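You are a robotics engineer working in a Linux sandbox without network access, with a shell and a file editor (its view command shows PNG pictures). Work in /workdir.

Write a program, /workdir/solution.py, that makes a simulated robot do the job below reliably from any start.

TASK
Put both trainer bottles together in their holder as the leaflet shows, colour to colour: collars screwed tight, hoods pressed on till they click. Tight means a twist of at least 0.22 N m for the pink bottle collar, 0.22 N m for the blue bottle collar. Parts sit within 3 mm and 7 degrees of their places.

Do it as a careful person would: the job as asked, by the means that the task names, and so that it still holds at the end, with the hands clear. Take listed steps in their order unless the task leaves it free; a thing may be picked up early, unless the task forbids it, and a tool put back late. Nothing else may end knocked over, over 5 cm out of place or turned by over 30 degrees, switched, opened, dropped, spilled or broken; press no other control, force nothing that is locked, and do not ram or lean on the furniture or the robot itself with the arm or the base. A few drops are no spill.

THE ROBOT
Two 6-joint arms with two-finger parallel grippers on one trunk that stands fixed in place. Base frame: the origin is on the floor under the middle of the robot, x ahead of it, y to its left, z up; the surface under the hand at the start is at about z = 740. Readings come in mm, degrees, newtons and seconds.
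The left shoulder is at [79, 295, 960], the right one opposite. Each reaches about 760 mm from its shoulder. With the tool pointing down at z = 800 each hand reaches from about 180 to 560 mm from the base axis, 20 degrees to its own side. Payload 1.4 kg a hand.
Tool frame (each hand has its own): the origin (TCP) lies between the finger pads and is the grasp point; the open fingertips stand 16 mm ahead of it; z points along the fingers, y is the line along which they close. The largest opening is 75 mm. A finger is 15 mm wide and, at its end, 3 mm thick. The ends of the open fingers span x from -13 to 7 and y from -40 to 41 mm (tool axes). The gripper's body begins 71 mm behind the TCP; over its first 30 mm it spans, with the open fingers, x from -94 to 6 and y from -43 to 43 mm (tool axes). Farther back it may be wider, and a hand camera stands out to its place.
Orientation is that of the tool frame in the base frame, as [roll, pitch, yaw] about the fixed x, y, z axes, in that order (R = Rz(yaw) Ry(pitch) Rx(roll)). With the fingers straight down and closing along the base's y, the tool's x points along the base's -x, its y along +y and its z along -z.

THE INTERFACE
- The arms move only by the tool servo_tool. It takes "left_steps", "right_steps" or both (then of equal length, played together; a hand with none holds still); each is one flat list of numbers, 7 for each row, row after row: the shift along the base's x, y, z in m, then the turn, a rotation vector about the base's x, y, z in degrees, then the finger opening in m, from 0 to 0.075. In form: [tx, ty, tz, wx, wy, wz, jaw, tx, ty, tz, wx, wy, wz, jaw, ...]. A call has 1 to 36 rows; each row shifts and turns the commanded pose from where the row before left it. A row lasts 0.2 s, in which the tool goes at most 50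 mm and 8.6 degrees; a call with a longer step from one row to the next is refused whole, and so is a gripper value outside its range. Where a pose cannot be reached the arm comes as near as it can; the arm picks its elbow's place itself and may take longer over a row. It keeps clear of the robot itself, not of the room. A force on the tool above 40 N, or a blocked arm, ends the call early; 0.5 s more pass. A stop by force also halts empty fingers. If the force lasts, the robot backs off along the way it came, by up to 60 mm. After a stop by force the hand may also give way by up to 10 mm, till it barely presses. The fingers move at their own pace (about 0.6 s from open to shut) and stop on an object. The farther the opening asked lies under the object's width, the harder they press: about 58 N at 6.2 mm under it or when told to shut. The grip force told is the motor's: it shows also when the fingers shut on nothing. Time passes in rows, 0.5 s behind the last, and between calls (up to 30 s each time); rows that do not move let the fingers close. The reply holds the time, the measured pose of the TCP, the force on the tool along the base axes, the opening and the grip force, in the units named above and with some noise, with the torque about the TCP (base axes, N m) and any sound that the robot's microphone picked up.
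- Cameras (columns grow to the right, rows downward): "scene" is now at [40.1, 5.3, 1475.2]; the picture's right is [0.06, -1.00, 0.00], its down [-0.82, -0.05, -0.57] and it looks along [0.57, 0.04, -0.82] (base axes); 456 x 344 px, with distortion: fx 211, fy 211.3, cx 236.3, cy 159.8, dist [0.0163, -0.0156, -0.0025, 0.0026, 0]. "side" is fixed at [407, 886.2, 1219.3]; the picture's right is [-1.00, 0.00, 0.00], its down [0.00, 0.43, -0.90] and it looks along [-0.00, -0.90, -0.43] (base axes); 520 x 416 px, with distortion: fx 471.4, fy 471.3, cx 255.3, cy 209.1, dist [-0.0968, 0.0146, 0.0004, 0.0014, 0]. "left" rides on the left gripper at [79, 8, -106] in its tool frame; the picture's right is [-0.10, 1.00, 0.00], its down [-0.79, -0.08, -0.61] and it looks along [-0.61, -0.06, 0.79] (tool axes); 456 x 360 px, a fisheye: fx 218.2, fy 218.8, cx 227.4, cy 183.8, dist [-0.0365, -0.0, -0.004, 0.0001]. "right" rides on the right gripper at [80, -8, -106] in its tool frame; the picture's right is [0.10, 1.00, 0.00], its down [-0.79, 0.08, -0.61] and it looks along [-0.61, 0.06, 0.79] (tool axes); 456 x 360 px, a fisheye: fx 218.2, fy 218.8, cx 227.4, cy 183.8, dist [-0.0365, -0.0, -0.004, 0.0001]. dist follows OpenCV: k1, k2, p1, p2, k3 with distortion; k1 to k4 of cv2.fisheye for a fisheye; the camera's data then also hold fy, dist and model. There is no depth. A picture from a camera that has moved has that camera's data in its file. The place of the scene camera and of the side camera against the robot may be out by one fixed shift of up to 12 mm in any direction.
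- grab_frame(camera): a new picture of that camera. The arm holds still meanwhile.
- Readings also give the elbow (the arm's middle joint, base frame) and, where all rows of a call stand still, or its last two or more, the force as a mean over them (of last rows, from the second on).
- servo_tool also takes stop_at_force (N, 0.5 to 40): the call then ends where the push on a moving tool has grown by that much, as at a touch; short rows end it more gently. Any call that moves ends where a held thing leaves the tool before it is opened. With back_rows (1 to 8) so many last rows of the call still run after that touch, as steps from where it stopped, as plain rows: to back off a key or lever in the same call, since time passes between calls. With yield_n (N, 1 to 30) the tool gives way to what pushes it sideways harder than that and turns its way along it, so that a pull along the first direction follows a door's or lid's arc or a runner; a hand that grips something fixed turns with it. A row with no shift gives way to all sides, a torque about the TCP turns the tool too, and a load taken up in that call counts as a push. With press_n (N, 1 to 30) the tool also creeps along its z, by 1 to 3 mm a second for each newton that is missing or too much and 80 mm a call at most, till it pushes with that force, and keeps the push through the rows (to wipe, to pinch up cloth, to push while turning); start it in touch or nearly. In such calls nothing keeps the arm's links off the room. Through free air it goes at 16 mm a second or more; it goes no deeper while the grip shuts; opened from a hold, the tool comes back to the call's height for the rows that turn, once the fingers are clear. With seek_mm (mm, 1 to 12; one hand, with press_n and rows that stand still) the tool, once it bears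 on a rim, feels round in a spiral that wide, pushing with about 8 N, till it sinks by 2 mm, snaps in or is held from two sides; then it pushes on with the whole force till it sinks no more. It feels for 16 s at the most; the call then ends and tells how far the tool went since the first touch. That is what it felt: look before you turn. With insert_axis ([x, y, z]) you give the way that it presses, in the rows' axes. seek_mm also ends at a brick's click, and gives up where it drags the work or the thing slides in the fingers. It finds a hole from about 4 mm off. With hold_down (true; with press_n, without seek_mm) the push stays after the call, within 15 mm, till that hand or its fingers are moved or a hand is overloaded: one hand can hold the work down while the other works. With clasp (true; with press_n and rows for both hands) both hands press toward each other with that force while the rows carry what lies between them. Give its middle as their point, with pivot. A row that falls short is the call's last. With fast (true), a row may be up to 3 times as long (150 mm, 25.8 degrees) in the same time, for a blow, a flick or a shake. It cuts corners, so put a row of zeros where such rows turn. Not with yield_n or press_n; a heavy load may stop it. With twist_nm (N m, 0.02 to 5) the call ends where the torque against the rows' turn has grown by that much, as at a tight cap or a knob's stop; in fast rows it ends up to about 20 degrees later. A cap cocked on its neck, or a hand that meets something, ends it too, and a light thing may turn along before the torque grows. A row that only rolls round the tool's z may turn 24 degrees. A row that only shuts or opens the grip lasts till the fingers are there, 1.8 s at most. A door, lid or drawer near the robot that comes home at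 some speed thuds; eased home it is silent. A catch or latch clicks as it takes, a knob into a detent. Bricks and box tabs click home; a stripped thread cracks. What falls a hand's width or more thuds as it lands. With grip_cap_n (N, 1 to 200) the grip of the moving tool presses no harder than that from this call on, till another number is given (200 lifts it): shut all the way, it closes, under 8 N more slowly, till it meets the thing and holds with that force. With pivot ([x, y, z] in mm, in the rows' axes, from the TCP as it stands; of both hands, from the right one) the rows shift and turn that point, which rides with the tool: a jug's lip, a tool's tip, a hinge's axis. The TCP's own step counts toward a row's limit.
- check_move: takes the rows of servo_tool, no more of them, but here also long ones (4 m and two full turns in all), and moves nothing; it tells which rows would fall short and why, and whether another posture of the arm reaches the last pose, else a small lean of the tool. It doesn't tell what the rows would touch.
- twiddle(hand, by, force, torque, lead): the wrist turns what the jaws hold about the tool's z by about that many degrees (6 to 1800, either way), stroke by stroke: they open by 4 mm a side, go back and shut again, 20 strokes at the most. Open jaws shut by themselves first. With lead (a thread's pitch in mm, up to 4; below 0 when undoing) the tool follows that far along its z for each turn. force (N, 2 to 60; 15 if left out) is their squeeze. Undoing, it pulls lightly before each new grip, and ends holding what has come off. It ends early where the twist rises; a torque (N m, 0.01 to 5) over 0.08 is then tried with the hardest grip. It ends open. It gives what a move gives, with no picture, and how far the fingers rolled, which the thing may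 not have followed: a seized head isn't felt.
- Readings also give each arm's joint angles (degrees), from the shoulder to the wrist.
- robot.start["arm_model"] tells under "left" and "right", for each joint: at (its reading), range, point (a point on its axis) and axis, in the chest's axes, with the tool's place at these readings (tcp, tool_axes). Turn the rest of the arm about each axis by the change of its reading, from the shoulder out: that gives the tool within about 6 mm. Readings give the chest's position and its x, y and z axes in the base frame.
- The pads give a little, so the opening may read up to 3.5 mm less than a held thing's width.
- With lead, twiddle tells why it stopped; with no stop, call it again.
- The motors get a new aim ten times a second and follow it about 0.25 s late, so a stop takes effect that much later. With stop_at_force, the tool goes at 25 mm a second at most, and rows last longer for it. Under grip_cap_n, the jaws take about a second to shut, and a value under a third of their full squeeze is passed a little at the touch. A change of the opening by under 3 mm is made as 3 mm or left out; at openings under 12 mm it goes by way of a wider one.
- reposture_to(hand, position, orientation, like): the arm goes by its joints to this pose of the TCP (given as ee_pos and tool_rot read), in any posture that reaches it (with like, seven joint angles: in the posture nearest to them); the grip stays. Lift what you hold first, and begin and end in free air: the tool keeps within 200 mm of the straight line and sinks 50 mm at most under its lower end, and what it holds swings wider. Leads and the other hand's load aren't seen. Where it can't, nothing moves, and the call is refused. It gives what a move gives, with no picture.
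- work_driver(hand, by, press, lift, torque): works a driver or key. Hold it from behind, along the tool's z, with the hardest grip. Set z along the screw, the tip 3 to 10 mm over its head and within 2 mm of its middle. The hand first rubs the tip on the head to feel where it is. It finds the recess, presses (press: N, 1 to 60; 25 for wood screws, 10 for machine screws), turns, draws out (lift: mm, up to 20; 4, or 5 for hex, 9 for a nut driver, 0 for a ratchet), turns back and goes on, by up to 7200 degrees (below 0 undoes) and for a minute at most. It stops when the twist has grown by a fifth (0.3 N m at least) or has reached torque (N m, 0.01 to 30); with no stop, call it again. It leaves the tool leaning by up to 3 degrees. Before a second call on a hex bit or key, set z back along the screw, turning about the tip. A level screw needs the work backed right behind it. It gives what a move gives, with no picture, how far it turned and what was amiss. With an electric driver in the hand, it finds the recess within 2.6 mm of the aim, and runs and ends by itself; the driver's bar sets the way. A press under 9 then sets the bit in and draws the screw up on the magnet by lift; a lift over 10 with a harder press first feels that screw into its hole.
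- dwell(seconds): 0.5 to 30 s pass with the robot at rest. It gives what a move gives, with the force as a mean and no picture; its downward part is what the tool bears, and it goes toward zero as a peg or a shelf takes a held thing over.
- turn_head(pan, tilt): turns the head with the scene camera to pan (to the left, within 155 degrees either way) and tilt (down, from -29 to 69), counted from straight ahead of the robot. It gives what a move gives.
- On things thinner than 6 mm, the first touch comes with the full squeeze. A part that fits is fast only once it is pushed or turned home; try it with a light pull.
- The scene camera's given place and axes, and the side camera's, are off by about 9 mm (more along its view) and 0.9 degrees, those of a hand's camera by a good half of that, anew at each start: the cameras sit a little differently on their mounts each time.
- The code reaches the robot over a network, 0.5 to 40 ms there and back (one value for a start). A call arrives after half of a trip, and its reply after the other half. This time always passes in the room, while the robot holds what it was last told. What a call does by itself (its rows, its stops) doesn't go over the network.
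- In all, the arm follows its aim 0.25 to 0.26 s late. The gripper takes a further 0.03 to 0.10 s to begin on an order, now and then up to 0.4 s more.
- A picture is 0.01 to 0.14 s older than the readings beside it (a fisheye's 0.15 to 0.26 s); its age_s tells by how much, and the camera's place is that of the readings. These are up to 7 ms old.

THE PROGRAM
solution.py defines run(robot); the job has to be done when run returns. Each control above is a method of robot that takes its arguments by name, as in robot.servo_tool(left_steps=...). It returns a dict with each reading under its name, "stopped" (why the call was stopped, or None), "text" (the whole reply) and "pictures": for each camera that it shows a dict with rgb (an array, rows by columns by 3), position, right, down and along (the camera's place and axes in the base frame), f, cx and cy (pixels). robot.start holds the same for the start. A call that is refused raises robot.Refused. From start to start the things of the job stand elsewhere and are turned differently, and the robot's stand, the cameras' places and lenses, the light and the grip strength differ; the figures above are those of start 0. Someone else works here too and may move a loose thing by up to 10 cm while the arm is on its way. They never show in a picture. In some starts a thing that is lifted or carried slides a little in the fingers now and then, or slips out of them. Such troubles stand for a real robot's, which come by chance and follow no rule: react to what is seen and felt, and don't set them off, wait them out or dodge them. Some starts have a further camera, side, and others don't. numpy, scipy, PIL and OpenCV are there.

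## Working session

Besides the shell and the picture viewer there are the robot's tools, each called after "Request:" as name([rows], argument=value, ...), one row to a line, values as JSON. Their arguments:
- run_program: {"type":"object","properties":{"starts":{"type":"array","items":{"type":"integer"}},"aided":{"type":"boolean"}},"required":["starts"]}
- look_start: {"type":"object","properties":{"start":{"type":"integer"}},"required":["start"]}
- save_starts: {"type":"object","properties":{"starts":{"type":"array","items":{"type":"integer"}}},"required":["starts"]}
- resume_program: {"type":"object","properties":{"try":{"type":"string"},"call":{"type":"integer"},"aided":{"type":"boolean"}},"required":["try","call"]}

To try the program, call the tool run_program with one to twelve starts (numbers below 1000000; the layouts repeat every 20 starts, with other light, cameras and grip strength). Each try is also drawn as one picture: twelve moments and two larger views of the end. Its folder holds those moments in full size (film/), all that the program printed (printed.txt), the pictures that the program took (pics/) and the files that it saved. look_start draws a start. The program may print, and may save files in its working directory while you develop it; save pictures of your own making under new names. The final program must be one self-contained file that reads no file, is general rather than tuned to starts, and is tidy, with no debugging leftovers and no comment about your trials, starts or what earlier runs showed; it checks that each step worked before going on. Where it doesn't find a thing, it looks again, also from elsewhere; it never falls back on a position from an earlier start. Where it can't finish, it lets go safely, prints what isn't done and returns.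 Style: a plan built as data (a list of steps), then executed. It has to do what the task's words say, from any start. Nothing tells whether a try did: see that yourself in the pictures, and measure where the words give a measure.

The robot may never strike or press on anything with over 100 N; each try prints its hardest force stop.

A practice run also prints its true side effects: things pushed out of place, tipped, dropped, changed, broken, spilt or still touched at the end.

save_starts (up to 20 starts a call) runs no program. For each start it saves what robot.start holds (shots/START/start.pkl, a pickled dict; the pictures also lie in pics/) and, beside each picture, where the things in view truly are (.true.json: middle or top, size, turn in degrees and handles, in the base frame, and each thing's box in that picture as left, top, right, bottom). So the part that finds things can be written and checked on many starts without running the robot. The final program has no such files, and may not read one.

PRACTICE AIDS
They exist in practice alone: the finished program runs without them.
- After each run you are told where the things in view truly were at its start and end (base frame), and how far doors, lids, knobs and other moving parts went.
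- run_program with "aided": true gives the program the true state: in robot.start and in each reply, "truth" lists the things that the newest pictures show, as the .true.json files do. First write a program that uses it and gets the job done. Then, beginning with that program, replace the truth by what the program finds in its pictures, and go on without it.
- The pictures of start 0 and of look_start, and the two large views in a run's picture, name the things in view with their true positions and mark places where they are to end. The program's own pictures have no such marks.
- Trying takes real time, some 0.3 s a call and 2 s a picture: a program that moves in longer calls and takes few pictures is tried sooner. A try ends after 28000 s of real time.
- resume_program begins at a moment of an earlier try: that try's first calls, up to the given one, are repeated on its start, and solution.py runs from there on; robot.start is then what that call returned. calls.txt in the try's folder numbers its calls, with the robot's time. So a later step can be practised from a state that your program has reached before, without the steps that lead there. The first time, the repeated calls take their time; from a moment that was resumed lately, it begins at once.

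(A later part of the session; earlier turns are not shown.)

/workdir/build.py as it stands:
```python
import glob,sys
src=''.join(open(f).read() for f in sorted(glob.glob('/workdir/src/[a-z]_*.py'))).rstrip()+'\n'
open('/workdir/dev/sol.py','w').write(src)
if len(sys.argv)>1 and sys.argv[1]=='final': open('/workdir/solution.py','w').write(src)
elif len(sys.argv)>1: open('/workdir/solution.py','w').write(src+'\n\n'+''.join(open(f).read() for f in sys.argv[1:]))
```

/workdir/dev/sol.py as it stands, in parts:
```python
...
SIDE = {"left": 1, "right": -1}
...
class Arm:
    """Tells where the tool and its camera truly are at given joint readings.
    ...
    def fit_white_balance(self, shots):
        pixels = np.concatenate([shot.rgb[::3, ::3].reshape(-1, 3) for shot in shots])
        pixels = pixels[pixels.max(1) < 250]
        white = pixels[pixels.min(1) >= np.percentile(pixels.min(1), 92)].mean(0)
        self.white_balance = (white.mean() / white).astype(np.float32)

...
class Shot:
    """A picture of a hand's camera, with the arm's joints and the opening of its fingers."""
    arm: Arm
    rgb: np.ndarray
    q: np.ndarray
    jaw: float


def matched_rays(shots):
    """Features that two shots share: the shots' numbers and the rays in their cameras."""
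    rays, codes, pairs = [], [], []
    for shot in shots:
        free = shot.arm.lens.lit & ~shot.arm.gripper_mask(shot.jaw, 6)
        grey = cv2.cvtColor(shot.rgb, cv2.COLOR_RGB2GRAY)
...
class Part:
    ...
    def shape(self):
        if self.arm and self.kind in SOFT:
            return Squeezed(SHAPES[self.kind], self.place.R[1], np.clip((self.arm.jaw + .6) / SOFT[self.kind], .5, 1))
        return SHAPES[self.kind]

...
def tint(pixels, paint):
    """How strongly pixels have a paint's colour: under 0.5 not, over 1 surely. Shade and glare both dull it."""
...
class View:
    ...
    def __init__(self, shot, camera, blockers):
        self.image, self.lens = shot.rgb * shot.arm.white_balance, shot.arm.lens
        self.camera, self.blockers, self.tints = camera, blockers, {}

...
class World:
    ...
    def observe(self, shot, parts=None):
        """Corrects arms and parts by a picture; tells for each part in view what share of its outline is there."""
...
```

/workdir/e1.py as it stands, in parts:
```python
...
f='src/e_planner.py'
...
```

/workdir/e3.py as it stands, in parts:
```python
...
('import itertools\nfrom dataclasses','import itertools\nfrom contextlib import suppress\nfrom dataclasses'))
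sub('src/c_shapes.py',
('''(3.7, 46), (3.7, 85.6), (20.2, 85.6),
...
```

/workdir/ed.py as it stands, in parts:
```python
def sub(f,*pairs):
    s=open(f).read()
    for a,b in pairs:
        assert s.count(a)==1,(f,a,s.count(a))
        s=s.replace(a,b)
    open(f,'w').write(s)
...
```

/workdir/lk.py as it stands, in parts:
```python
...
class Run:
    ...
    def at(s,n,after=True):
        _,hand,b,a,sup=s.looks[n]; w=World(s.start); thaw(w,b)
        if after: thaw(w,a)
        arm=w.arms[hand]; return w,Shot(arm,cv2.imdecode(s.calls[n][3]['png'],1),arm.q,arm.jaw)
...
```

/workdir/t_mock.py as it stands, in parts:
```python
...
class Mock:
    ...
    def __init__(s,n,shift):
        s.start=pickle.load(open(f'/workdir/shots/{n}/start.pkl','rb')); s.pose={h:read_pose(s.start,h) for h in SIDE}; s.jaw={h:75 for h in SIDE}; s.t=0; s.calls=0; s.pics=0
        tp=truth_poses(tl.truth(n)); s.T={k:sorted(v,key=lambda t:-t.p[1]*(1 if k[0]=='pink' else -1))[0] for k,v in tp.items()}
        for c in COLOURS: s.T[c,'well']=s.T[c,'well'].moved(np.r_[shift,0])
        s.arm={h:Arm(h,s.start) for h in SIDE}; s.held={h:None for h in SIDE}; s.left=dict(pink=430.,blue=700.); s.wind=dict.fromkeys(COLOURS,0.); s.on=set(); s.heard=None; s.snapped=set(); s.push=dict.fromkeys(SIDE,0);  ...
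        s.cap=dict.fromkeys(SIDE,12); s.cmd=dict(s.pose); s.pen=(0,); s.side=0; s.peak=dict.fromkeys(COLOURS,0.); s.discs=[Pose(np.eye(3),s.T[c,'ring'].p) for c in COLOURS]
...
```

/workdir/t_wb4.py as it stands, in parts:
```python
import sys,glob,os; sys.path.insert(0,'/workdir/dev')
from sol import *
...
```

Request:
save_starts(starts=[240,241,242,243,244,245,246,247,248,249,250,251,252,253,254,255,256,257,258,259])

```text
shots/240: start.pkl, pics/000_scene.true.json, pics/000_right.true.json, pics/000_left.true.json, pics/000_side.true.json
shots/241: start.pkl, pics/000_scene.true.json, pics/000_right.true.json, pics/000_left.true.json, pics/000_side.true.json
shots/242: start.pkl, pics/000_scene.true.json, pics/000_right.true.json, pics/000_left.true.json, pics/000_side.true.json
shots/243: start.pkl, pics/000_scene.true.json, pics/000_right.true.json, pics/000_left.true.json, pics/000_side.true.json
shots/244: start.pkl, pics/000_scene.true.json, pics/000_right.true.json, pics/000_left.true.json, pics/000_side.true.json
shots/245: start.pkl, pics/000_scene.true.json, pics/000_right.true.json, pics/000_left.true.json, pics/000_side.true.json
shots/246: start.pkl, pics/000_scene.true.json, pics/000_right.true.json, pics/000_left.true.json, pics/000_side.true.json
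shots/247: start.pkl, pics/000_scene.true.json, pics/000_right.true.json, pics/000_left.true.json, pics/000_side.true.json
shots/248: start.pkl, pics/000_scene.true.json, pics/000_right.true.json, pics/000_left.true.json, pics/000_side.true.json
shots/249: start.pkl, pics/000_scene.true.json, pics/000_right.true.json, pics/000_left.true.json, pics/000_side.true.json
shots/250: start.pkl, pics/000_scene.true.json, pics/000_right.true.json, pics/000_left.true.json, pics/000_side.true.json
shots/251: start.pkl, pics/000_scene.true.json, pics/000_right.true.json, pics/000_left.true.json, pics/000_side.true.json
shots/252: start.pkl, pics/000_scene.true.json, pics/000_right.true.json, pics/000_left.true.json, pics/000_side.true.json
shots/253: start.pkl, pics/000_scene.true.json, pics/000_right.true.json, pics/000_left.true.json, pics/000_side.true.json
shots/254: start.pkl, pics/000_scene.true.json, pics/000_right.true.json, pics/000_left.true.json, pics/000_side.true.json
shots/255: start.pkl, pics/000_scene.true.json, pics/000_right.true.json, pics/000_left.true.json, pics/000_side.true.json
shots/256: start.pkl, pics/000_scene.true.json, pics/000_right.true.json, pics/000_left.true.json, pics/000_side.true.json
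shots/257: start.pkl, pics/000_scene.true.json, pics/000_right.true.json, pics/000_left.true.json, pics/000_side.true.json
shots/258: start.pkl, pics/000_scene.true.json, pics/000_right.true.json, pics/000_left.true.json, pics/000_side.true.json
shots/259: start.pkl, pics/000_scene.true.json, pics/000_right.true.json, pics/000_left.true.json, pics/000_side.true.json
```

Request:
save_starts(starts=[260,261,262,263,264,265,266,267,268,269,270,271,272,273,274,275,276,277,278,279])

```text
shots/260: start.pkl, pics/000_scene.true.json, pics/000_right.true.json, pics/000_left.true.json, pics/000_side.true.json
shots/261: start.pkl, pics/000_scene.true.json, pics/000_right.true.json, pics/000_left.true.json, pics/000_side.true.json
shots/262: start.pkl, pics/000_scene.true.json, pics/000_right.true.json, pics/000_left.true.json, pics/000_side.true.json
shots/263: start.pkl, pics/000_scene.true.json, pics/000_right.true.json, pics/000_left.true.json, pics/000_side.true.json
shots/264: start.pkl, pics/000_scene.true.json, pics/000_right.true.json, pics/000_left.true.json, pics/000_side.true.json
shots/265: start.pkl, pics/000_scene.true.json, pics/000_right.true.json, pics/000_left.true.json, pics/000_side.true.json
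shots/266: start.pkl, pics/000_scene.true.json, pics/000_right.true.json, pics/000_left.true.json, pics/000_side.true.json
shots/267: start.pkl, pics/000_scene.true.json, pics/000_right.true.json, pics/000_left.true.json, pics/000_side.true.json
shots/268: start.pkl, pics/000_scene.true.json, pics/000_right.true.json, pics/000_left.true.json, pics/000_side.true.json
shots/269: start.pkl, pics/000_scene.true.json, pics/000_right.true.json, pics/000_left.true.json, pics/000_side.true.json
shots/270: start.pkl, pics/000_scene.true.json, pics/000_right.true.json, pics/000_left.true.json, pics/000_side.true.json
shots/271: start.pkl, pics/000_scene.true.json, pics/000_right.true.json, pics/000_left.true.json, pics/000_side.true.json
shots/272: start.pkl, pics/000_scene.true.json, pics/000_right.true.json, pics/000_left.true.json, pics/000_side.true.json
shots/273: start.pkl, pics/000_scene.true.json, pics/000_right.true.json, pics/000_left.true.json, pics/000_side.true.json
shots/274: start.pkl, pics/000_scene.true.json, pics/000_right.true.json, pics/000_left.true.json, pics/000_side.true.json
shots/275: start.pkl, pics/000_scene.true.json, pics/000_right.true.json, pics/000_left.true.json, pics/000_side.true.json
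shots/276: start.pkl, pics/000_scene.true.json, pics/000_right.true.json, pics/000_left.true.json, pics/000_side.true.json
shots/277: start.pkl, pics/000_scene.true.json, pics/000_right.true.json, pics/000_left.true.json, pics/000_side.true.json
shots/278: start.pkl, pics/000_scene.true.json, pics/000_right.true.json, pics/000_left.true.json, pics/000_side.true.json
shots/279: start.pkl, pics/000_scene.true.json, pics/000_right.true.json, pics/000_left.true.json, pics/000_side.true.json
```

```bash
cd /workdir; cmp solution.py /tmp/solution_025.py; diff -rq src /tmp/src_025; cat > t_cam.py <<'EOF'
"""Camera quality at the first picture of each start."""
import sys,glob,os; sys.path.insert(0,'/workdir/dev')
from sol import *
np.set_printoptions(precision=2, suppress=True, linewidth=200)
class A: pass
class S:
    def __init__(s,f): s.rgb=cv2.imread(f)[...,::-1].copy()
def row(d,h):
    s=S(f'{d}/pics/000_{h}.png'); a=A(); Arm.fit_white_balance(a,[s]); w=a.white_balance
    v,u=np.indices(s.rgb.shape[:2]); lit=np.hypot(u-227,v-184)<205
    px=s.rgb[lit]; g=s.rgb.mean(2)
    b=cv2.GaussianBlur(g,(0,0),.6); gr=np.hypot(*np.gradient(b)); sharp=np.percentile(gr[lit],99.3)/np.percentile(g[lit],85)
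    noise=np.median(abs(g-cv2.medianBlur(s.rgb,3).mean(2))[lit])
    return dict(name=d.split('/')[-1].replace('_start',':')+h[0],clip=(px.min(1)>248).mean(),anyclip=(px.max(1)>=250).mean(),p85=np.percentile(px.mean(1),85),sharp=sharp,noise=noise,warm=w[2]/w[0],green=w[1]/np.sqrt(w[0]*w[2]))
new=[row(f'shots/{n}',h) for n in range(200,280) for h in SIDE]
old=[row(d,h) for d in sorted(glob.glob('runs/02[345]_*')) for h in SIDE]
for k in ('clip','anyclip','p85','sharp','noise','warm','green'):
    for tag,R in (('new',new),('old',old)):
        R=sorted(R,key=lambda r:r[k]); f=lambda r:'%s %.3g'%(r['name'],r[k])
        print(k,tag,'LOW',[f(r) for r in R[:5]] if 'clip' not in k else '','HIGH',[f(r) for r in R[::-1][:6]])
EOF
python3 t_cam.py
```

```text
clip new LOW  HIGH ['273l 0.23', '235l 0.188', '207r 0.175', '231l 0.0837', '279l 0.0788', '244l 0.069']
clip old LOW  HIGH ['025:143r 0.0929', '024:119l 0.0845', '025:144r 0.048', '024:111l 0.0285', '024:117l 0.0265', '025:142r 0.0154']
anyclip new LOW  HIGH ['273l 0.316', '235l 0.304', '207r 0.295', '218r 0.286', '210r 0.235', '260l 0.159']
anyclip old LOW  HIGH ['025:143r 0.298', '025:157l 0.243', '024:119l 0.227', '025:144r 0.182', '024:111l 0.119', '025:142r 0.0972']
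p85 new LOW ['272l 154', '252r 157', '220r 158', '266r 159', '241l 161'] HIGH ['273l 254', '235l 254', '207r 253', '218r 247', '259l 242', '279l 241']
p85 old LOW ['023:101r 167', '025:147l 167', '024:116l 170', '023:110r 173', '023:104l 179'] HIGH ['025:143r 249', '024:119l 245', '025:144r 242', '025:157l 236', '024:126r 235', '025:142r 228']
sharp new LOW ['218r 0.203', '200l 0.211', '258r 0.212', '200r 0.212', '226l 0.213'] HIGH ['206r 0.376', '275r 0.356', '239r 0.355', '223r 0.352', '241r 0.347', '250l 0.341']
sharp old LOW ['025:142r 0.201', '024:118l 0.208', '023:100l 0.212', '025:143r 0.212', '024:112r 0.218'] HIGH ['024:122l 0.353', '023:110l 0.34', '025:144l 0.335', '024:118r 0.33', '025:145r 0.324', '025:148r 0.319']
noise new LOW ['218r 0', '205r 0.333', '211r 0.333', '213r 0.333', '214l 0.333'] HIGH ['274l 1', '273r 1', '271l 1', '268r 1', '265r 1', '260l 1']
noise old LOW ['023:107r 0', '025:142r 0', '024:113l 0.333', '024:122r 0.333', '025:147l 0.333'] HIGH ['025:157l 1', '025:150l 1', '025:147r 1', '024:117l 1', '024:115l 1', '024:111r 1']
warm new LOW ['203l 0.978', '231r 0.982', '207l 0.988', '200l 0.99', '276l 0.992'] HIGH ['270r 1.34', '218r 1.19', '223l 1.19', '214l 1.19', '254r 1.17', '210r 1.17']
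warm old LOW ['025:147r 0.944', '023:107r 0.965', '024:120l 0.986', '023:109l 0.989', '025:148l 0.998'] HIGH ['025:157l 1.21', '023:102l 1.18', '024:122r 1.17', '024:111r 1.17', '024:120r 1.17', '023:103r 1.15']
green new LOW ['263l 0.921', '221r 0.938', '260l 0.942', '265r 0.949', '213l 0.95'] HIGH ['270r 1.01', '206l 1.01', '266l 1.01', '253l 1.01', '273r 1.01', '233l 1']
green old LOW ['025:143r 0.951', '025:144r 0.953', '025:157l 0.956', '024:119l 0.957', '024:126r 0.959'] HIGH ['023:107l 1', '025:150r 0.996', '023:100l 0.995', '023:106l 0.994', '025:160r 0.994', '025:150l 0.992']
```

```bash
cd /workdir; python3 - <<'EOF'
from ed import *
sub('src/b_arm.py',('''    q: np.ndarray
    jaw: float

''','''    q: np.ndarray
    jaw: float

    def balanced(self):
        """The picture without its colour cast; what is overexposed stays white."""
        gains = self.arm.white_balance
        return np.minimum(self.rgb * gains, 255 * gains.min())

'''))
sub('src/c_shapes.py',('shot.rgb * shot.arm.white_balance, shot.arm.lens','shot.balanced(), shot.arm.lens'))
EOF
python3 build.py; cat > t_wb5.py <<'EOF'
import sys,glob,os; sys.path.insert(0,'/workdir/dev')
from sol import *
class A: pass
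def S(f,a): return Shot(a,cv2.imread(f)[...,::-1].copy(),None,0)
COL=dict(pink=(255,60,160),blue=(40,90,255),green=(0,220,0),yellow=(255,220,0))
def panel(fs,f):
    a=A(); Arm.fit_white_balance(a,[S(x,a) for x in fs]); s=S(f,a); im=s.balanced()
    m=sum(np.clip(2*tint(im,p)-.7,0,1)[...,None]*np.array(c) for p,c in COL.items())
    out=np.hstack([s.rgb,np.clip(m,0,255)]).astype(np.uint8).copy(); cv2.putText(out,f[5:22]+str(a.white_balance.round(2)),(460,20),0,.5,(255,255,255),1); return out
P=[panel([f],f) for f in [f'shots/{n}/pics/000_{h}.png' for n,h in ((273,'left'),(235,'left'),(207,'right'),(218,'right'),(270,'right'),(272,'left'))]]
F=sorted(glob.glob('runs/025_start143/pics/*_right.png'))[1:7]
P+=[panel(F,F[0]),panel(F,F[1])]
cv2.imwrite('v/wbx.png',np.vstack([np.hstack(P[i:i+2]) for i in range(0,8,2)])[...,::-1])
EOF
python3 t_wb5.py
```

```text
(no output)
```

View /workdir/v/wbx.png

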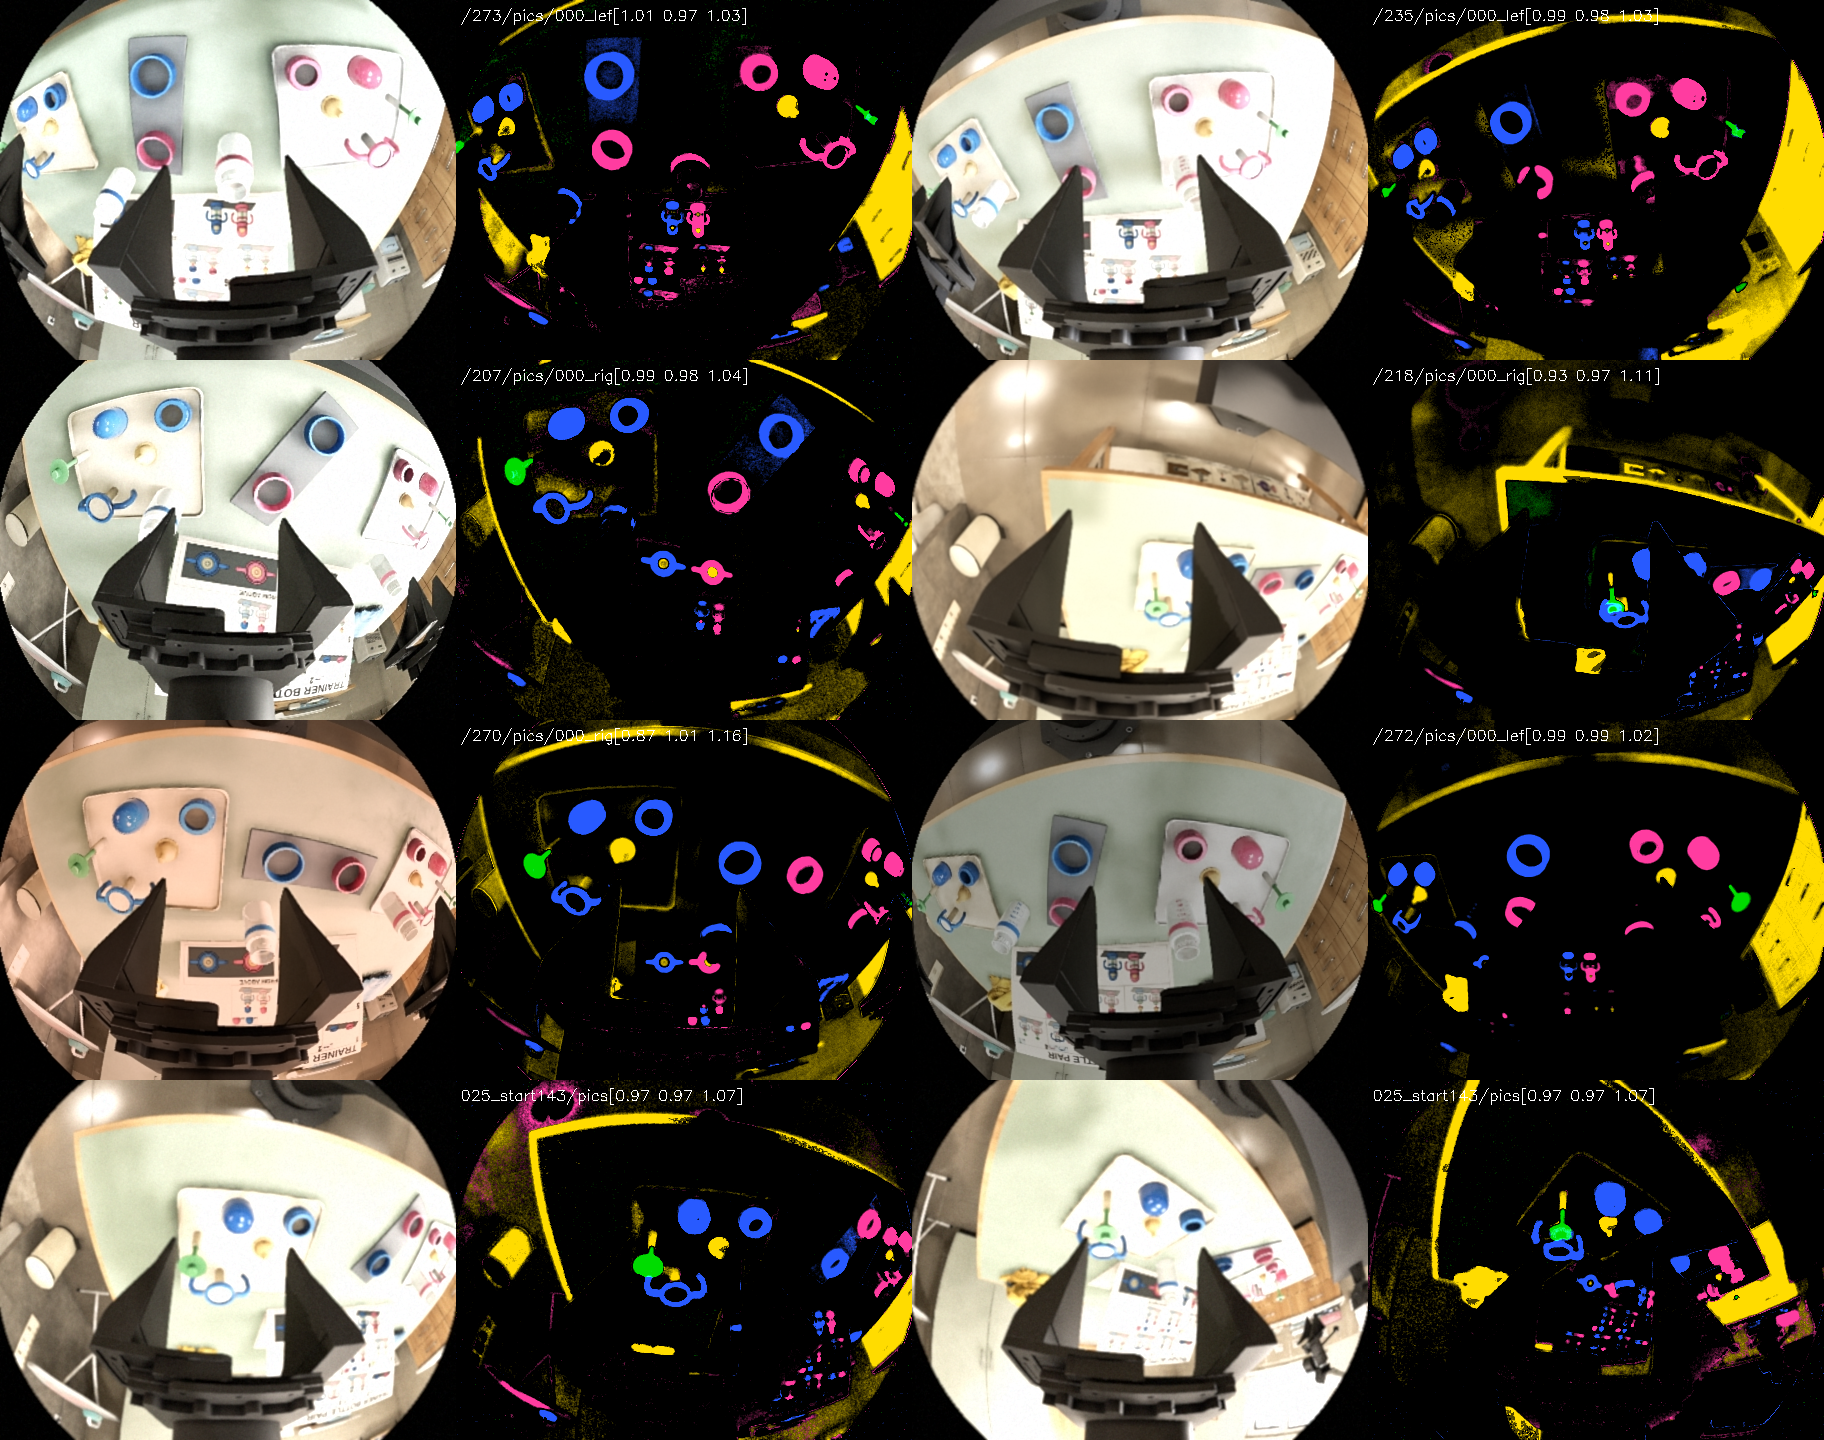

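```bash
cd /workdir; cat > t_wb6.py <<'EOF'
from lk import *
import tools, sol
def one(d):
    r=Run(d); out=[]
    for n in list(r.looks)[::14]:
        sups=[]
        for old in (1,0):
            w,s=r.at(n,False)
            if old: s.balanced=lambda s=s: s.rgb*s.arm.white_balance
            sups.append({str(p):v for p,v in w.observe(s).items()})
        out+=[(sups[0][k],sups[1].get(k,0)) for k in sups[0]]
    a=np.array(out); d_=a[:,1]-a[:,0]
    return f'{d[-3:]} n {len(a)} mean old {a[:,0].mean():.3f} new {a[:,1].mean():.3f} worse>.1: {(d_<-.1).sum()} better>.1: {(d_>.1).sum()}'
if __name__=='__main__':
    from multiprocessing import Pool
    for x in Pool(2).imap(one,[f'/workdir/runs/024_start{n}' for n in (119,111,117,126)]): print(x)
EOF
time timeout 170 python3 t_wb6.py; python3 build.py dev/hooks.py dev/x14.py
```

```text
119 n 135 mean old 0.835 new 0.859 worse>.1: 0 better>.1: 11
111 n 138 mean old 0.855 new 0.871 worse>.1: 0 better>.1: 6
117 n 119 mean old 0.799 new 0.810 worse>.1: 0 better>.1: 7
126 n 156 mean old 0.837 new 0.845 worse>.1: 1 better>.1: 6
real	0m24.193s
user	0m46.014s
sys	0m1.053s
```

Request:
run_program(starts=[273,235,207,218,270,143])

```text
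start 273: the program ran to its end; ended at 1009 s after 747 calls; force stops 0; side effects: none; picture: runs/030_start273/film.png
truly, at the start (base frame, mm): twin bottle holder middle [350.0, 109.0, 754.0], turned 169.0 degrees; pink trainer bottle middle [427.0, 229.0, 796.0], turned 8.0 degrees; pink handle ring middle [406.0, 470.0, 777.0], turned -84.0 degrees; vent straw middle [321.0, 504.0, 793.0], turned -84.0 degrees; wide teat middle [351.0, 390.0, 764.0], turned -84.0 degrees; blue trainer bottle middle [481.0, -3.0, 796.0], turned 179.0 degrees; blue handle ring middle [391.0, -216.0, 777.0], turned -91.0 degrees; vent straw middle [311.0, -258.0, 793.0], turned -91.0 degrees; wide teat middle [329.0, -142.0, 764.0], turned -91.0 degrees; pink bottle collar middle [298.0, 334.0, 756.0], turned -84.0 degrees; pink teat hood middle [284.0, 436.0, 766.0], turned -84.0 degrees; blue bottle collar middle [270.0, -91.0, 756.0], turned -91.0 degrees; blue teat hood middle [267.0, -194.0, 766.0], turned -91.0 degrees; cream bottle tray middle [337.0, -170.0, 773.0], turned -91.0 degrees; white bottle tray middle [356.0, 419.0, 773.0], turned -84.0 degrees; trainer bottle leaflet middle [626.0, 110.0, 873.0], turned -91.0 degrees
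truly, at the end (base frame, mm): twin bottle holder middle [350.0, 107.0, 754.0], turned 169.0 degrees; pink trainer bottle middle [414.0, 94.0, 804.0], turned -17.0 degrees; pink handle ring middle [414.0, 94.0, 812.0], turned 171.0 degrees; vent straw middle [414.0, 94.0, 823.0], turned -166.0 degrees; wide teat middle [415.0, 93.0, 881.0], turned -158.0 degrees; blue trainer bottle middle [287.0, 120.0, 804.0], turned -164.0 degrees; blue handle ring middle [287.0, 120.0, 812.0], turned -11.0 degrees; vent straw middle [287.0, 121.0, 823.0], turned -86.0 degrees; wide teat middle [288.0, 121.0, 881.0], turned -73.0 degrees; pink bottle collar middle [414.0, 94.0, 857.0], turned 20.0 degrees; pink teat hood middle [414.0, 94.0, 886.0], turned -158.0 degrees; blue bottle collar middle [287.0, 120.0, 857.0], turned 110.0 degrees; blue teat hood middle [287.0, 120.0, 886.0], turned -82.0 degrees; white bottle tray middle [356.0, 419.0, 773.0], turned -84.0 degrees; cream bottle tray middle [337.0, -171.0, 773.0], turned -91.0 degrees
wring pink (0.47, 0.31) (1, 0)
wring blue (0.58, 0.37) (1, 0)
left [] t 1008.7 calls 747

start 235: the program ran to its end; ended at 1218 s after 958 calls; force stops 0; side effects: none; picture: runs/030_start235/film.png
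truly, at the start (base frame, mm): twin bottle holder middle [403.0, 0.0, 754.0], turned -176.0 degrees; pink trainer bottle middle [473.0, 211.0, 800.0], turned -89.0 degrees; pink handle ring middle [457.0, 331.0, 777.0], turned -89.0 degrees; vent straw middle [376.0, 372.0, 793.0], turned -89.0 degrees; wide teat middle [396.0, 256.0, 764.0], turned -89.0 degrees; blue trainer bottle middle [456.0, -204.0, 800.0], turned -83.0 degrees; blue handle ring middle [458.0, -324.0, 777.0], turned -83.0 degrees; vent straw middle [384.0, -377.0, 793.0], turned -83.0 degrees; wide teat middle [386.0, -260.0, 764.0], turned -83.0 degrees; pink bottle collar middle [337.0, 205.0, 756.0], turned -89.0 degrees; pink teat hood middle [332.0, 308.0, 766.0], turned -89.0 degrees; blue bottle collar middle [321.0, -217.0, 756.0], turned -83.0 degrees; blue teat hood middle [332.0, -320.0, 766.0], turned -83.0 degrees; cream bottle tray middle [398.0, -286.0, 773.0], turned -83.0 degrees; white bottle tray middle [403.0, 284.0, 773.0], turned -89.0 degrees; trainer bottle leaflet middle [669.0, 0.0, 873.0], turned -93.0 degrees
truly, at the end (base frame, mm): twin bottle holder middle [402.0, 0.0, 754.0], turned -177.0 degrees; pink trainer bottle middle [468.0, 4.0, 804.0], turned -124.0 degrees; pink handle ring middle [468.0, 5.0, 812.0], turned -176.0 degrees; vent straw middle [468.0, 4.0, 823.0], turned -149.0 degrees; wide teat middle [468.0, 3.0, 881.0], turned -119.0 degrees; blue trainer bottle middle [338.0, -4.0, 804.0], turned -49.0 degrees; blue handle ring middle [337.0, -4.0, 812.0], turned 4.0 degrees; vent straw middle [338.0, -4.0, 823.0], turned -35.0 degrees; wide teat middle [337.0, -5.0, 881.0], turned -43.0 degrees; pink bottle collar middle [468.0, 4.0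, 857.0], turned 103.0 degrees; pink teat hood middle [468.0, 4.0, 886.0], turned -160.0 degrees; blue bottle collar middle [338.0, -4.0, 857.0], turned 93.0 degrees; blue teat hood middle [338.0, -4.0, 886.0], turned -23.0 degrees; white bottle tray middle [403.0, 284.0, 773.0], turned -88.0 degrees; cream bottle tray middle [397.0, -287.0, 773.0], turned -83.0 degrees
fit pink bottle: the pink bottle has left the hand
fit blue bottle: the blue bottle does not sit right
fit pink teat: the pink teat is not where it was
wring pink (0.46, 0.37) (1, 0)
wring blue (0.53, 0.41) (1, 0)
left [] t 1218.3 calls 958

start 207: the program ran to its end; ended at 1124 s after 802 calls; force stops 0; side effects: none; picture: runs/030_start207/film.png
truly, at the start (base frame, mm): twin bottle holder middle [320.0, 25.0, 754.0], turned 151.0 degrees; pink trainer bottle middle [513.0, 332.0, 796.0], turned 28.0 degrees; pink handle ring middle [395.0, 385.0, 777.0], turned -90.0 degrees; vent straw middle [315.0, 428.0, 793.0], turned -90.0 degrees; wide teat middle [332.0, 312.0, 764.0], turned -90.0 degrees; blue trainer bottle middle [418.0, -175.0, 800.0], turned -176.0 degrees; blue handle ring middle [403.0, -281.0, 777.0], turned -84.0 degrees; vent straw middle [328.0, -332.0, 793.0], turned -84.0 degrees; wide teat middle [333.0, -215.0, 764.0], turned -84.0 degrees; pink bottle collar middle [272.0, 262.0, 756.0], turned -90.0 degrees; pink teat hood middle [270.0, 365.0, 766.0], turned -90.0 degrees; blue bottle collar middle [269.0, -171.0, 756.0], turned -84.0 degrees; blue teat hood middle [277.0, -274.0, 766.0], turned -84.0 degrees; white bottle tray middle [340.0, 340.0, 773.0], turned -90.0 degrees; cream bottle tray middle [344.0, -242.0, 773.0], turned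 -84.0 degrees; trainer bottle leaflet middle [611.0, 37.0, 873.0], turned -98.0 degrees
truly, at the end (base frame, mm): twin bottle holder middle [319.0, 22.0, 754.0], turned 152.0 degrees; pink trainer bottle middle [377.0, -9.0, 804.0], turned -14.0 degrees; pink handle ring middle [376.0, -9.0, 812.0], turned 155.0 degrees; vent straw middle [377.0, -9.0, 823.0], turned -165.0 degrees; wide teat middle [377.0, -9.0, 881.0], turned -158.0 degrees; blue trainer bottle middle [262.0, 53.0, 804.0], turned -134.0 degrees; blue handle ring middle [263.0, 53.0, 812.0], turned -29.0 degrees; vent straw middle [263.0, 54.0, 823.0], turned -19.0 degrees; wide teat middle [262.0, 53.0, 881.0], turned -53.0 degrees; pink bottle collar middle [377.0, -9.0, 857.0], turned 115.0 degrees; pink teat hood middle [377.0, -9.0, 886.0], turned -91.0 degrees; blue bottle collar middle [262.0, 53.0, 857.0], turned 93.0 degrees; blue teat hood middle [262.0, 53.0, 886.0], turned -84.0 degrees; white bottle tray middle [340.0, 340.0, 773.0], turned -90.0 degrees; cream bottle tray middle [344.0, -242.0, 773.0], turned -84.0 degrees
fit blue bottle: the blue bottle does not sit right
wring pink (0.56, 0.46) (1, 0)
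wring blue (0.46, 0.31) (1, 0)
fit pink hood: the pink hood is not where it was
left [] t 1123.8 calls 802

start 218: the program ran to its end; ended at 1096 s after 846 calls; force stops 0; side effects: none; picture: runs/030_start218/film.png
truly, at the start (base frame, mm): twin bottle holder middle [479.0, -63.0, 754.0], turned 97.0 degrees; pink trainer bottle middle [552.0, 166.0, 800.0], turned -94.0 degrees; pink handle ring middle [547.0, 286.0, 777.0], turned -94.0 degrees; vent straw middle [470.0, 334.0, 793.0], turned -94.0 degrees; wide teat middle [479.0, 218.0, 764.0], turned -94.0 degrees; blue trainer bottle middle [608.0, -152.0, 796.0], turned -59.0 degrees; blue handle ring middle [566.0, -376.0, 777.0], turned -88.0 degrees; vent straw middle [488.0, -422.0, 793.0], turned -88.0 degrees; wide teat middle [500.0, -306.0, 764.0], turned -88.0 degrees; pink bottle collar middle [416.0, 172.0, 756.0], turned -94.0 degrees; pink teat hood middle [421.0, 275.0, 766.0], turned -94.0 degrees; blue bottle collar middle [438.0, -258.0, 756.0], turned -88.0 degrees; blue teat hood middle [440.0, -361.0, 766.0], turned -88.0 degrees; white bottle tray middle [489.0, 245.0, 773.0], turned -94.0 degrees; cream bottle tray middle [509.0, -333.0, 773.0], turned -88.0 degrees
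truly, at the end (base frame, mm): twin bottle holder middle [476.0, -63.0, 754.0], turned 98.0 degrees; pink trainer bottle middle [485.0, -128.0, 804.0], turned -123.0 degrees; pink handle ring middle [485.0, -127.0, 812.0], turned -82.0 degrees; vent straw middle [485.0, -127.0, 823.0], turned -153.0 degrees; wide teat middle [485.0, -128.0, 881.0], turned -130.0 degrees; blue trainer bottle middle [466.0, 1.0, 804.0], turned -39.0 degrees; blue handle ring middle [466.0, 1.0, 812.0], turned -82.0 degrees; vent straw middle [466.0, 1.0, 823.0], turned -20.0 degrees; wide teat middle [467.0, 0.0, 881.0], turned -60.0 degrees; pink bottle collar middle [485.0, -128.0, 857.0], turned 81.0 degrees; pink teat hood middle [485.0, -128.0, 886.0], turned -143.0 degrees; blue bottle collar middle [466.0, 1.0, 857.0], turned 163.0 degrees; blue teat hood middle [466.0, 1.0, 886.0], turned -42.0 degrees; cream bottle tray middle [508.0, -333.0, 773.0], turned -88.0 degrees; white bottle tray middle [489.0, 245.0, 773.0], turned -94.0 degrees
wring pink (0.43, 0.34) (1, 0)
wring blue (0.47, 0.34) (1, 0)
left [] t 1096.1 calls 846

start 270: the program ran to its end; ended at 984 s after 753 calls; force stops 0; side effects: none; picture: runs/030_start270/film.png
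truly, at the start (base frame, mm): twin bottle holder middle [394.0, 49.0, 754.0], turned -94.0 degrees; pink trainer bottle middle [452.0, 265.0, 800.0], turned -97.0 degrees; pink handle ring middle [453.0, 386.0, 777.0], turned -97.0 degrees; vent straw middle [379.0, 437.0, 793.0], turned -97.0 degrees; wide teat middle [382.0, 320.0, 764.0], turned -97.0 degrees; blue trainer bottle middle [504.0, -40.0, 796.0], turned 10.0 degrees; blue handle ring middle [446.0, -275.0, 777.0], turned -91.0 degrees; vent straw middle [365.0, -316.0, 793.0], turned -91.0 degrees; wide teat middle [384.0, -201.0, 764.0], turned -91.0 degrees; pink bottle collar middle [317.0, 277.0, 756.0], turned -97.0 degrees; pink teat hood middle [327.0, 380.0, 766.0], turned -97.0 degrees; blue bottle collar middle [325.0, -150.0, 756.0], turned -91.0 degrees; blue teat hood middle [321.0, -253.0, 766.0], turned -91.0 degrees; cream bottle tray middle [392.0, -229.0, 773.0], turned -91.0 degrees; white bottle tray middle [394.0, 347.0, 773.0], turned -97.0 degrees; trainer bottle leaflet middle [678.0, 25.0, 873.0], turned -85.0 degrees
truly, at the end (base frame, mm): twin bottle holder middle [389.0, 44.0, 754.0], turned -93.0 degrees; pink trainer bottle middle [392.0, 109.0, 804.0], turned 59.0 degrees; pink handle ring middle [392.0, 109.0, 812.0], turned -93.0 degrees; vent straw middle [392.0, 109.0, 823.0], turned 34.0 degrees; wide teat middle [393.0, 109.0, 881.0], turned 45.0 degrees; blue trainer bottle middle [385.0, -21.0, 804.0], turned 21.0 degrees; blue handle ring middle [385.0, -22.0, 812.0], turned -92.0 degrees; vent straw middle [385.0, -22.0, 824.0], turned -46.0 degrees; wide teat middle [385.0, -22.0, 881.0], turned -58.0 degrees; pink bottle collar middle [392.0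, 109.0, 857.0], turned 179.0 degrees; pink teat hood middle [392.0, 109.0, 886.0], turned -140.0 degrees; blue bottle collar middle [385.0, -21.0, 858.0], turned -129.0 degrees; blue teat hood middle [385.0, -21.0, 886.0], turned -58.0 degrees; white bottle tray middle [393.0, 347.0, 773.0], turned -97.0 degrees; cream bottle tray middle [392.0, -229.0, 773.0], turned -91.0 degrees
wring pink (0.16, 0.12) (0, 0)
wring pink (0.46, 0.36) (1, 0)
wring blue (0.51, 0.38) (1, 0)
left [] t 983.5 calls 753

start 143: the program ran to its end; ended at 1012 s after 774 calls; force stops 0; side effects: none; picture: runs/030_start143/film.png
truly, at the start (base frame, mm): twin bottle holder middle [414.0, 59.0, 754.0], turned -30.0 degrees; pink trainer bottle middle [509.0, 237.0, 800.0], turned -88.0 degrees; pink handle ring middle [491.0, 356.0, 777.0], turned -88.0 degrees; vent straw middle [409.0, 396.0, 793.0], turned -88.0 degrees; wide teat middle [431.0, 281.0, 764.0], turned -88.0 degrees; blue trainer bottle middle [575.0, -99.0, 796.0], turned 50.0 degrees; blue handle ring middle [520.0, -327.0, 777.0], turned -91.0 degrees; vent straw middle [440.0, -369.0, 793.0], turned -91.0 degrees; wide teat middle [458.0, -253.0, 764.0], turned -91.0 degrees; pink bottle collar middle [373.0, 228.0, 756.0], turned -88.0 degrees; pink teat hood middle [367.0, 331.0, 766.0], turned -88.0 degrees; blue bottle collar middle [399.0, -203.0, 756.0], turned -91.0 degrees; blue teat hood middle [395.0, -306.0, 766.0], turned -91.0 degrees; white bottle tray middle [438.0, 309.0, 773.0], turned -88.0 degrees; cream bottle tray middle [466.0, -281.0, 773.0], turned -91.0 degrees; tap lever middle [438.0, -455.0, 608.0], turned -90.0 degrees
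truly, at the end (base frame, mm): twin bottle holder middle [409.0, 51.0, 754.0], turned -27.0 degrees; pink trainer bottle middle [352.0, 81.0, 804.0], turned -128.0 degrees; pink handle ring middle [352.0, 81.0, 812.0], turned 152.0 degrees; vent straw middle [352.0, 81.0, 823.0], turned -152.0 degrees; wide teat middle [352.0, 81.0, 881.0], turned -138.0 degrees; blue trainer bottle middle [466.0, 21.0, 804.0], turned 70.0 degrees; blue handle ring middle [466.0, 22.0, 812.0], turned -26.0 degrees; vent straw middle [467.0, 22.0, 823.0], turned -38.0 degrees; wide teat middle [467.0, 22.0, 881.0], turned -74.0 degrees; pink bottle collar middle [352.0, 81.0, 857.0], turned -8.0 degrees; pink teat hood middle [352.0, 81.0, 886.0], turned -138.0 degrees; blue bottle collar middle [466.0, 21.0, 857.0], turned 88.0 degrees; blue teat hood middle [466.0, 21.0, 886.0], turned -40.0 degrees; white bottle tray middle [437.0, 309.0, 773.0], turned -88.0 degrees; cream bottle tray middle [466.0, -282.0, 773.0], turned -91.0 degrees; thumb nut middle [475.0, -455.0, 619.0], turned -90.0 degrees
wring pink (0.42, 0.1) (0, 0)
wring pink (0.46, 0.34) (1, 0)
wring blue (0.47, 0.3) (1, 0)
left [] t 1012.5 calls 774
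```

```bash
cd /workdir; for s in 235 207; do echo "######## $s"; grep -n -B9 -A2 'FAIL' runs/030_start$s/out.txt | cut -c1-260; done; for s in 273 235 207 218 270 143; do echo $s $(grep -c 'HEARD.*snap' runs/030_start$s/out.txt) $(grep HEARD runs/030_start$s/out.txt | cut -c1-60| tr -s ' ' | tr '\n' ';'); done; grep 'wring std' runs/030_start270/out.txt | cut -c1-1500
```

```text
######## 235
31-   STOP 41 stopped in row 4 (left hand): the force on the tool changed by as much as was asked; the commanded pose now lies on the row's line, as far along as the tool got
32-   TEXT 41 ["stopped in row 4 (left hand): the force on the tool changed by as much as was asked; the commanded pose now lies on the row's line, as far along as the tool got"]
33-   STOP 42 stopped in row 4 (left hand): the force on the tool changed by as much as was asked; the commanded pose now lies on the row's line, as far along as the tool got
34-   TEXT 42 ["stopped in row 4 (left hand): the force on the tool changed by as much as was asked; the commanded pose now lies on the row's line, as far along as the tool got"]
35-   sunk to 835.3 n42 z 852.6 lag [0. 0. 0.] [0. 0. 0.] F [-0.6, 1.0, 1.9] T [-0.01, 0.03, 0.01] w 46.5 g 15.5
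36-  look 43 l pwe8 pbo0 bwe9 bbo6 bte9 bco9 bho10  | held bottle 0.00 in [27.6 -0.4 80.4] lean 0.2 off [-0.3 -0.5 19.4]
37-  look 44 r pwe9 pbo0 pte7 pco8 bwe8 bbo9  | held bottle 0.00 in [27.6 -0.4 80.4] lean 0.2 off [-0.6 -0.3 19.5]
38-  look 46 l pwe9 pbo0 bwe9 bbo8 bte10 bco9 bho10  | held bottle 0.00 in [27.6 -0.4 80.4] lean 0.2 off [-1.3  0.2 20.2]
39-  look 47 r pwe8 pbo0 pte7 pco8 bwe8 bbo8  | held bottle 0.00 in [27.6 -0.4 80.4] lean 0.2 off [-1.3  0.2 20.2]
40:  FAIL fit pink bottle the pink bottle has left the hand 
41-#### state fail_fit_pink_bottle_47 call 47 t=60.1
42-  RECOVER 47
--
88-  look 116 l pwe3 pco1 bwe1 bbo1  | held bottle 0.08 in [11.3  0.8 87.2] lean 0.5 off [-0.5 -0.9 31.1]
89-  look 118 r pwe9 pbo10 pco6 pho9 bwe8 bbo9  | held bottle 0.94 in [11.2  0.7 87.2] lean 0.2 off [ 0.4 -0.3 24.6]
90-  look 119 l pwe3 pco1 bwe2 bbo1  | held bottle 0.10 in [11.2  0.7 87.2] lean 0.2 off [ 0.4 -0.4 24.6]
91-   sunk to 838.5 n122 z 838.5 lag [-1.   1.2  0.2] [0.3 0.1 0.6] F [-3.3, -2.6, -0.2] T [0.08, 0.0, 0.03] w 50.8 g 16.4
92-  look 123 l pwe3 pco2 bwe2 bbo1  | held bottle 0.10 in [11.2  0.7 87.2] lean 0.2 off [1.1 0.4 2. ]
93-  look 124 r pwe10 pbo9 pco6 pho10 bwe8 bbo9  | held bottle 0.91 in [10.2  0.8 86.7] lean 0.5 off [0.9 1.9 2.7]
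94-   fingers right 70 None n125 z 838.2 lag [0.2 1.6 0.5] [ 0.4 -0.   0.5] F [0.1, 1.2, 0.1] T [-0.03, 0.04, 0.02] w 70.0 g 0.1
95-  look 127 l pwe2 pco2 bwe2 bbo9 
96-  look 128 r pwe9 pbo9 pco6 pho10 bwe7 bbo0 
97:  FAIL fit blue bottle the blue bottle does not sit right 
98-#### state fail_fit_blue_bottle_128 call 128 t=155.3
99-  RECOVER 128
--
213-   sunk to 883.5 n300 z 882.7 lag [ 0.8  2.5 -1.6] [ 0.  -0.4  0.6] F [0.7, 0.2, 1.2] T [-0.02, -0.01, 0.01] w 12.9 g 13.4
214-  look 301 l pwe9 pbo9 pri8 pco10 bwe9 bbo8 bri9 bst9 bco10  | held straw 0.94 in [ 35.5   0.3 101.4] lean 0.2 off [-0.2 -1.2 -0.8]
215-  look 302 r pwe9 pbo9 pri9 pst10 pte6 pco5 pho10 bwe8 bbo9 bri8 bst9  | held straw 0.89 in [ 35.2   0.1 101.1] lean 0.2 off [ 0.2 -0.9 -0.6]
216-   fingers right 31.5 None n303 z 882.3 lag [ 0.3  2.5 -1.5] [-0.1 -0.3  0.6] F [-1.5, -0.3, 0.5] T [-0.01, 0.02, -0.03] w 31.7 g 0.1
217-  look 305 l pwe9 pbo9 pri8 pco10 bwe9 bbo8 bri9 bst9 bco10 
218-  look 306 r pwe10 pbo8 pri9 pst10 pte7 pco6 pho9 bwe8 bbo8 bri8 bst10 
219-#### state fit_blue_straw call 306 t=359.1
220-===== fit pink teat call 306 t=359.1 cpu=67
221-  look 308 l pwe10 pbo9 pri9 pst10 pte0 pco9 pho10 bwe10 bbo9 bri9 
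222:  FAIL fit pink teat the pink teat is not where it was 
223-#### state fail_fit_pink_teat_309 call 309 t=364.7
224-  RECOVER 309
######## 207
46-  look 66 l pte10 pco7 bwe3 bbo8  | held bottle 0.78 in [ 9.8  0.9 86.3] lean 0.3 off [-0.7  1.7 31.7]
47-  look 68 r pwe9 pbo9 pte8 bwe8 bbo9  | held bottle 0.89 in [ 9.8  0.9 86.3] lean 0.3 off [-0.4  1.  24.8]
48-  look 69 l pte10 pco7 bwe2 bbo8  | held bottle 0.77 in [ 9.9  0.9 86.3] lean 0.3 off [-0.4  0.8 25. ]
49-   sunk to 837.5 n72 z 837.4 lag [-1.4 -1.2 -1.2] [-0.7  0.4  0.4] F [0.8, 0.7, 0.7] T [0.01, 0.02, -0.01] w 51.3 g 16.9
50-  look 73 l pte10 pco7 bwe2 bbo8  | held bottle 0.78 in [ 9.7  0.9 86.4] lean 0.5 off [1.7 1.2 1.8]
51-  look 74 r pwe9 pbo9 pco6 bwe7 bbo9  | held bottle 0.90 in [ 9.8  0.8 86.3] lean 0.6 off [1.7 1.9 1.7]
52-   fingers right 70 None n75 z 836.8 lag [-0.1 -0.4 -0.8] [-0.1  0.1  0.2] F [-1.9, -2.8, 0.0] T [0.05, 0.01, -0.03] w 70.4 g 0.1
53-  look 77 l pte10 pco7 bwe2 bbo9 
54-  look 78 r pwe9 pbo8 pte8 pco5 bwe6 bbo7 
55:  FAIL fit blue bottle the blue bottle does not sit right 
56-#### state fail_fit_blue_bottle_78 call 78 t=96.5
57-  RECOVER 78
--
403-  look 676 l pwe8 pbo8 pri8 bwe7 bbo7 bri10 bte7 bco8 bho10 
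404-  look 678 l pwe10 pbo8 pri8 bwe7 bbo8 bri10 bte8 bco8 bho10 
405-   fingers left 0 60 n681 z 869.6 lag [-2.8  0.3  2.6] [ 0.1 -0.1  0.6] F [-1.4, 1.2, 0.0] T [-0.01, 0.03, 0.02] w 49.9 g 59.4
406-   twisted n684 z 868.2 lag [-3.8  0.3  2.3] [ 0.3  0.2 -0.1] F [0.8, -1.7, 4.3] T [0.0, 0.06, 0.03] w 49.9 g 58.9
407-   fingers left 68.5 None n686 z 865.4 lag [-1.7 -1.1  2.8] [-0.1 -0.2  0.1] F [-1.6, 0.2, 0.7] T [-0.02, 0.06, 0.04] w 68.8 g 0.0
408-  handles 150.5
409-#### state align_blue_ring call 688 t=964.1
410-===== fit pink hood call 688 t=964.1 cpu=173
411-  look 691 l pho0 
412:  FAIL fit pink hood the pink hood is not where it was 
413-#### state fail_fit_pink_hood_692 call 692 t=975.6
414-  RECOVER 692
273 2 HEARD 685 snap; HEARD 730 snap;
235 2 HEARD 901 snap; HEARD 941 snap;
207 2 HEARD 743 snap; HEARD 784 snap;
218 2 HEARD 786 snap; HEARD 828 snap;
270 2 HEARD 698 snap; HEARD 736 snap;
143 2 HEARD 719 snap; HEARD 756 snap;
  wring std 27.0 [(419, 68.8, 0.1, 16.0, -0.01, -0.02, None), (420, 68.8, 0.1, 18.9, 0.0, 0.01, None), (421, 51.8, 12.2, 19.3, -0.05, -0.06, None), (422, 52.1, 13.1, 21.4, 0.33, 0.21, None), (423, 52.1, 13.8, 20.4, -0.17, -0.09, None), (424, 51.8, 13.1, 20.4, -0.15, -0.06, None), (425, 51.8, 11.9, 20.0, -0.14, -0.06, None), (426, 52.1, 13.2, 21.0, 0.04, -0.0, None), (427, 51.8, 12.4, 21.0, 0.11, 0.04, None), (428, 52.1, 13.3, 20.0, 0.11, 0.03, None), (429, 52.1, 13.4, 20.2, 0.06, 0.05, None), (430, 52.1, 13.4, 20.5, 0.37, 0.32, None), (431, 51.8, 12.4, 22.2, 0.39, 0.33, None), (432, 51.1, 24.3, 18.3, 0.41, 0.34, None), (433, 51.8, 23.5, 17.1, 0.31, 0.31, None), (434, 51.8, 24.1, 25.1, -0.04, -0.13, None), (435, 51.8, 24.5, 25.3, -0.18, 0.03, None), (436, 51.8, 31.6, 22.6, -0.04, -0.17, None), (437, 51.8, 31.4, 20.3, 0.1, 0.08, None), (438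, 51.8, 31.8, 20.0, 0.16, 0.12, None)] (False, False)
  wring std 27.0 [(450, 69.8, 0.1, 15.8, -0.05, 0.03, None), (451, 69.8, 0.1, 20.4, 0.01, 0.05, None), (452, 51.5, 12.1, 21.7, -0.04, -0.06, None), (453, 51.5, 13.0, 21.0, 0.38, 0.28, None), (454, 51.5, 13.3, 20.3, -0.09, -0.01, None), (455, 51.8, 13.6, 19.8, -0.12, -0.05, None), (456, 51.8, 14.1, 20.9, -0.14, 0.01, None), (457, 51.5, 12.9, 20.9, 0.06, 0.1, None), (458, 51.8, 13.3, 19.6, 0.06, -0.05, None), (459, 51.8, 13.7, 20.9, 0.07, 0.04, None), (460, 51.5, 13.4, 20.8, 0.16, 0.1, None), (461, 51.8, 14.0, 20.2, 0.46, 0.36, None)] (True, False)
  wring std 27.0 [(630, 68.5, 0.0, 18.6, -0.0, -0.06, None), (631, 68.5, 0.1, 18.4, -0.04, -0.0, None), (632, 51.8, 11.4, 22.7, 0.1, 0.09, None), (633, 51.8, 10.9, 21.0, 0.54, 0.43, None), (634, 51.8, 11.4, 21.8, -0.03, 0.03, None), (635, 51.8, 11.7, 21.0, -0.1, 0.02, None), (636, 51.8, 11.4, 20.3, -0.08, -0.03, None), (637, 51.8, 11.7, 21.6, 0.04, 0.08, None), (638, 51.8, 11.4, 19.3, 0.08, 0.04, None), (639, 51.8, 11.4, 21.9, 0.07, 0.06, None), (640, 51.8, 11.5, 22.8, 0.35, 0.28, None), (641, 51.8, 11.2, 22.3, 0.51, 0.38, None)] (True, False)
```

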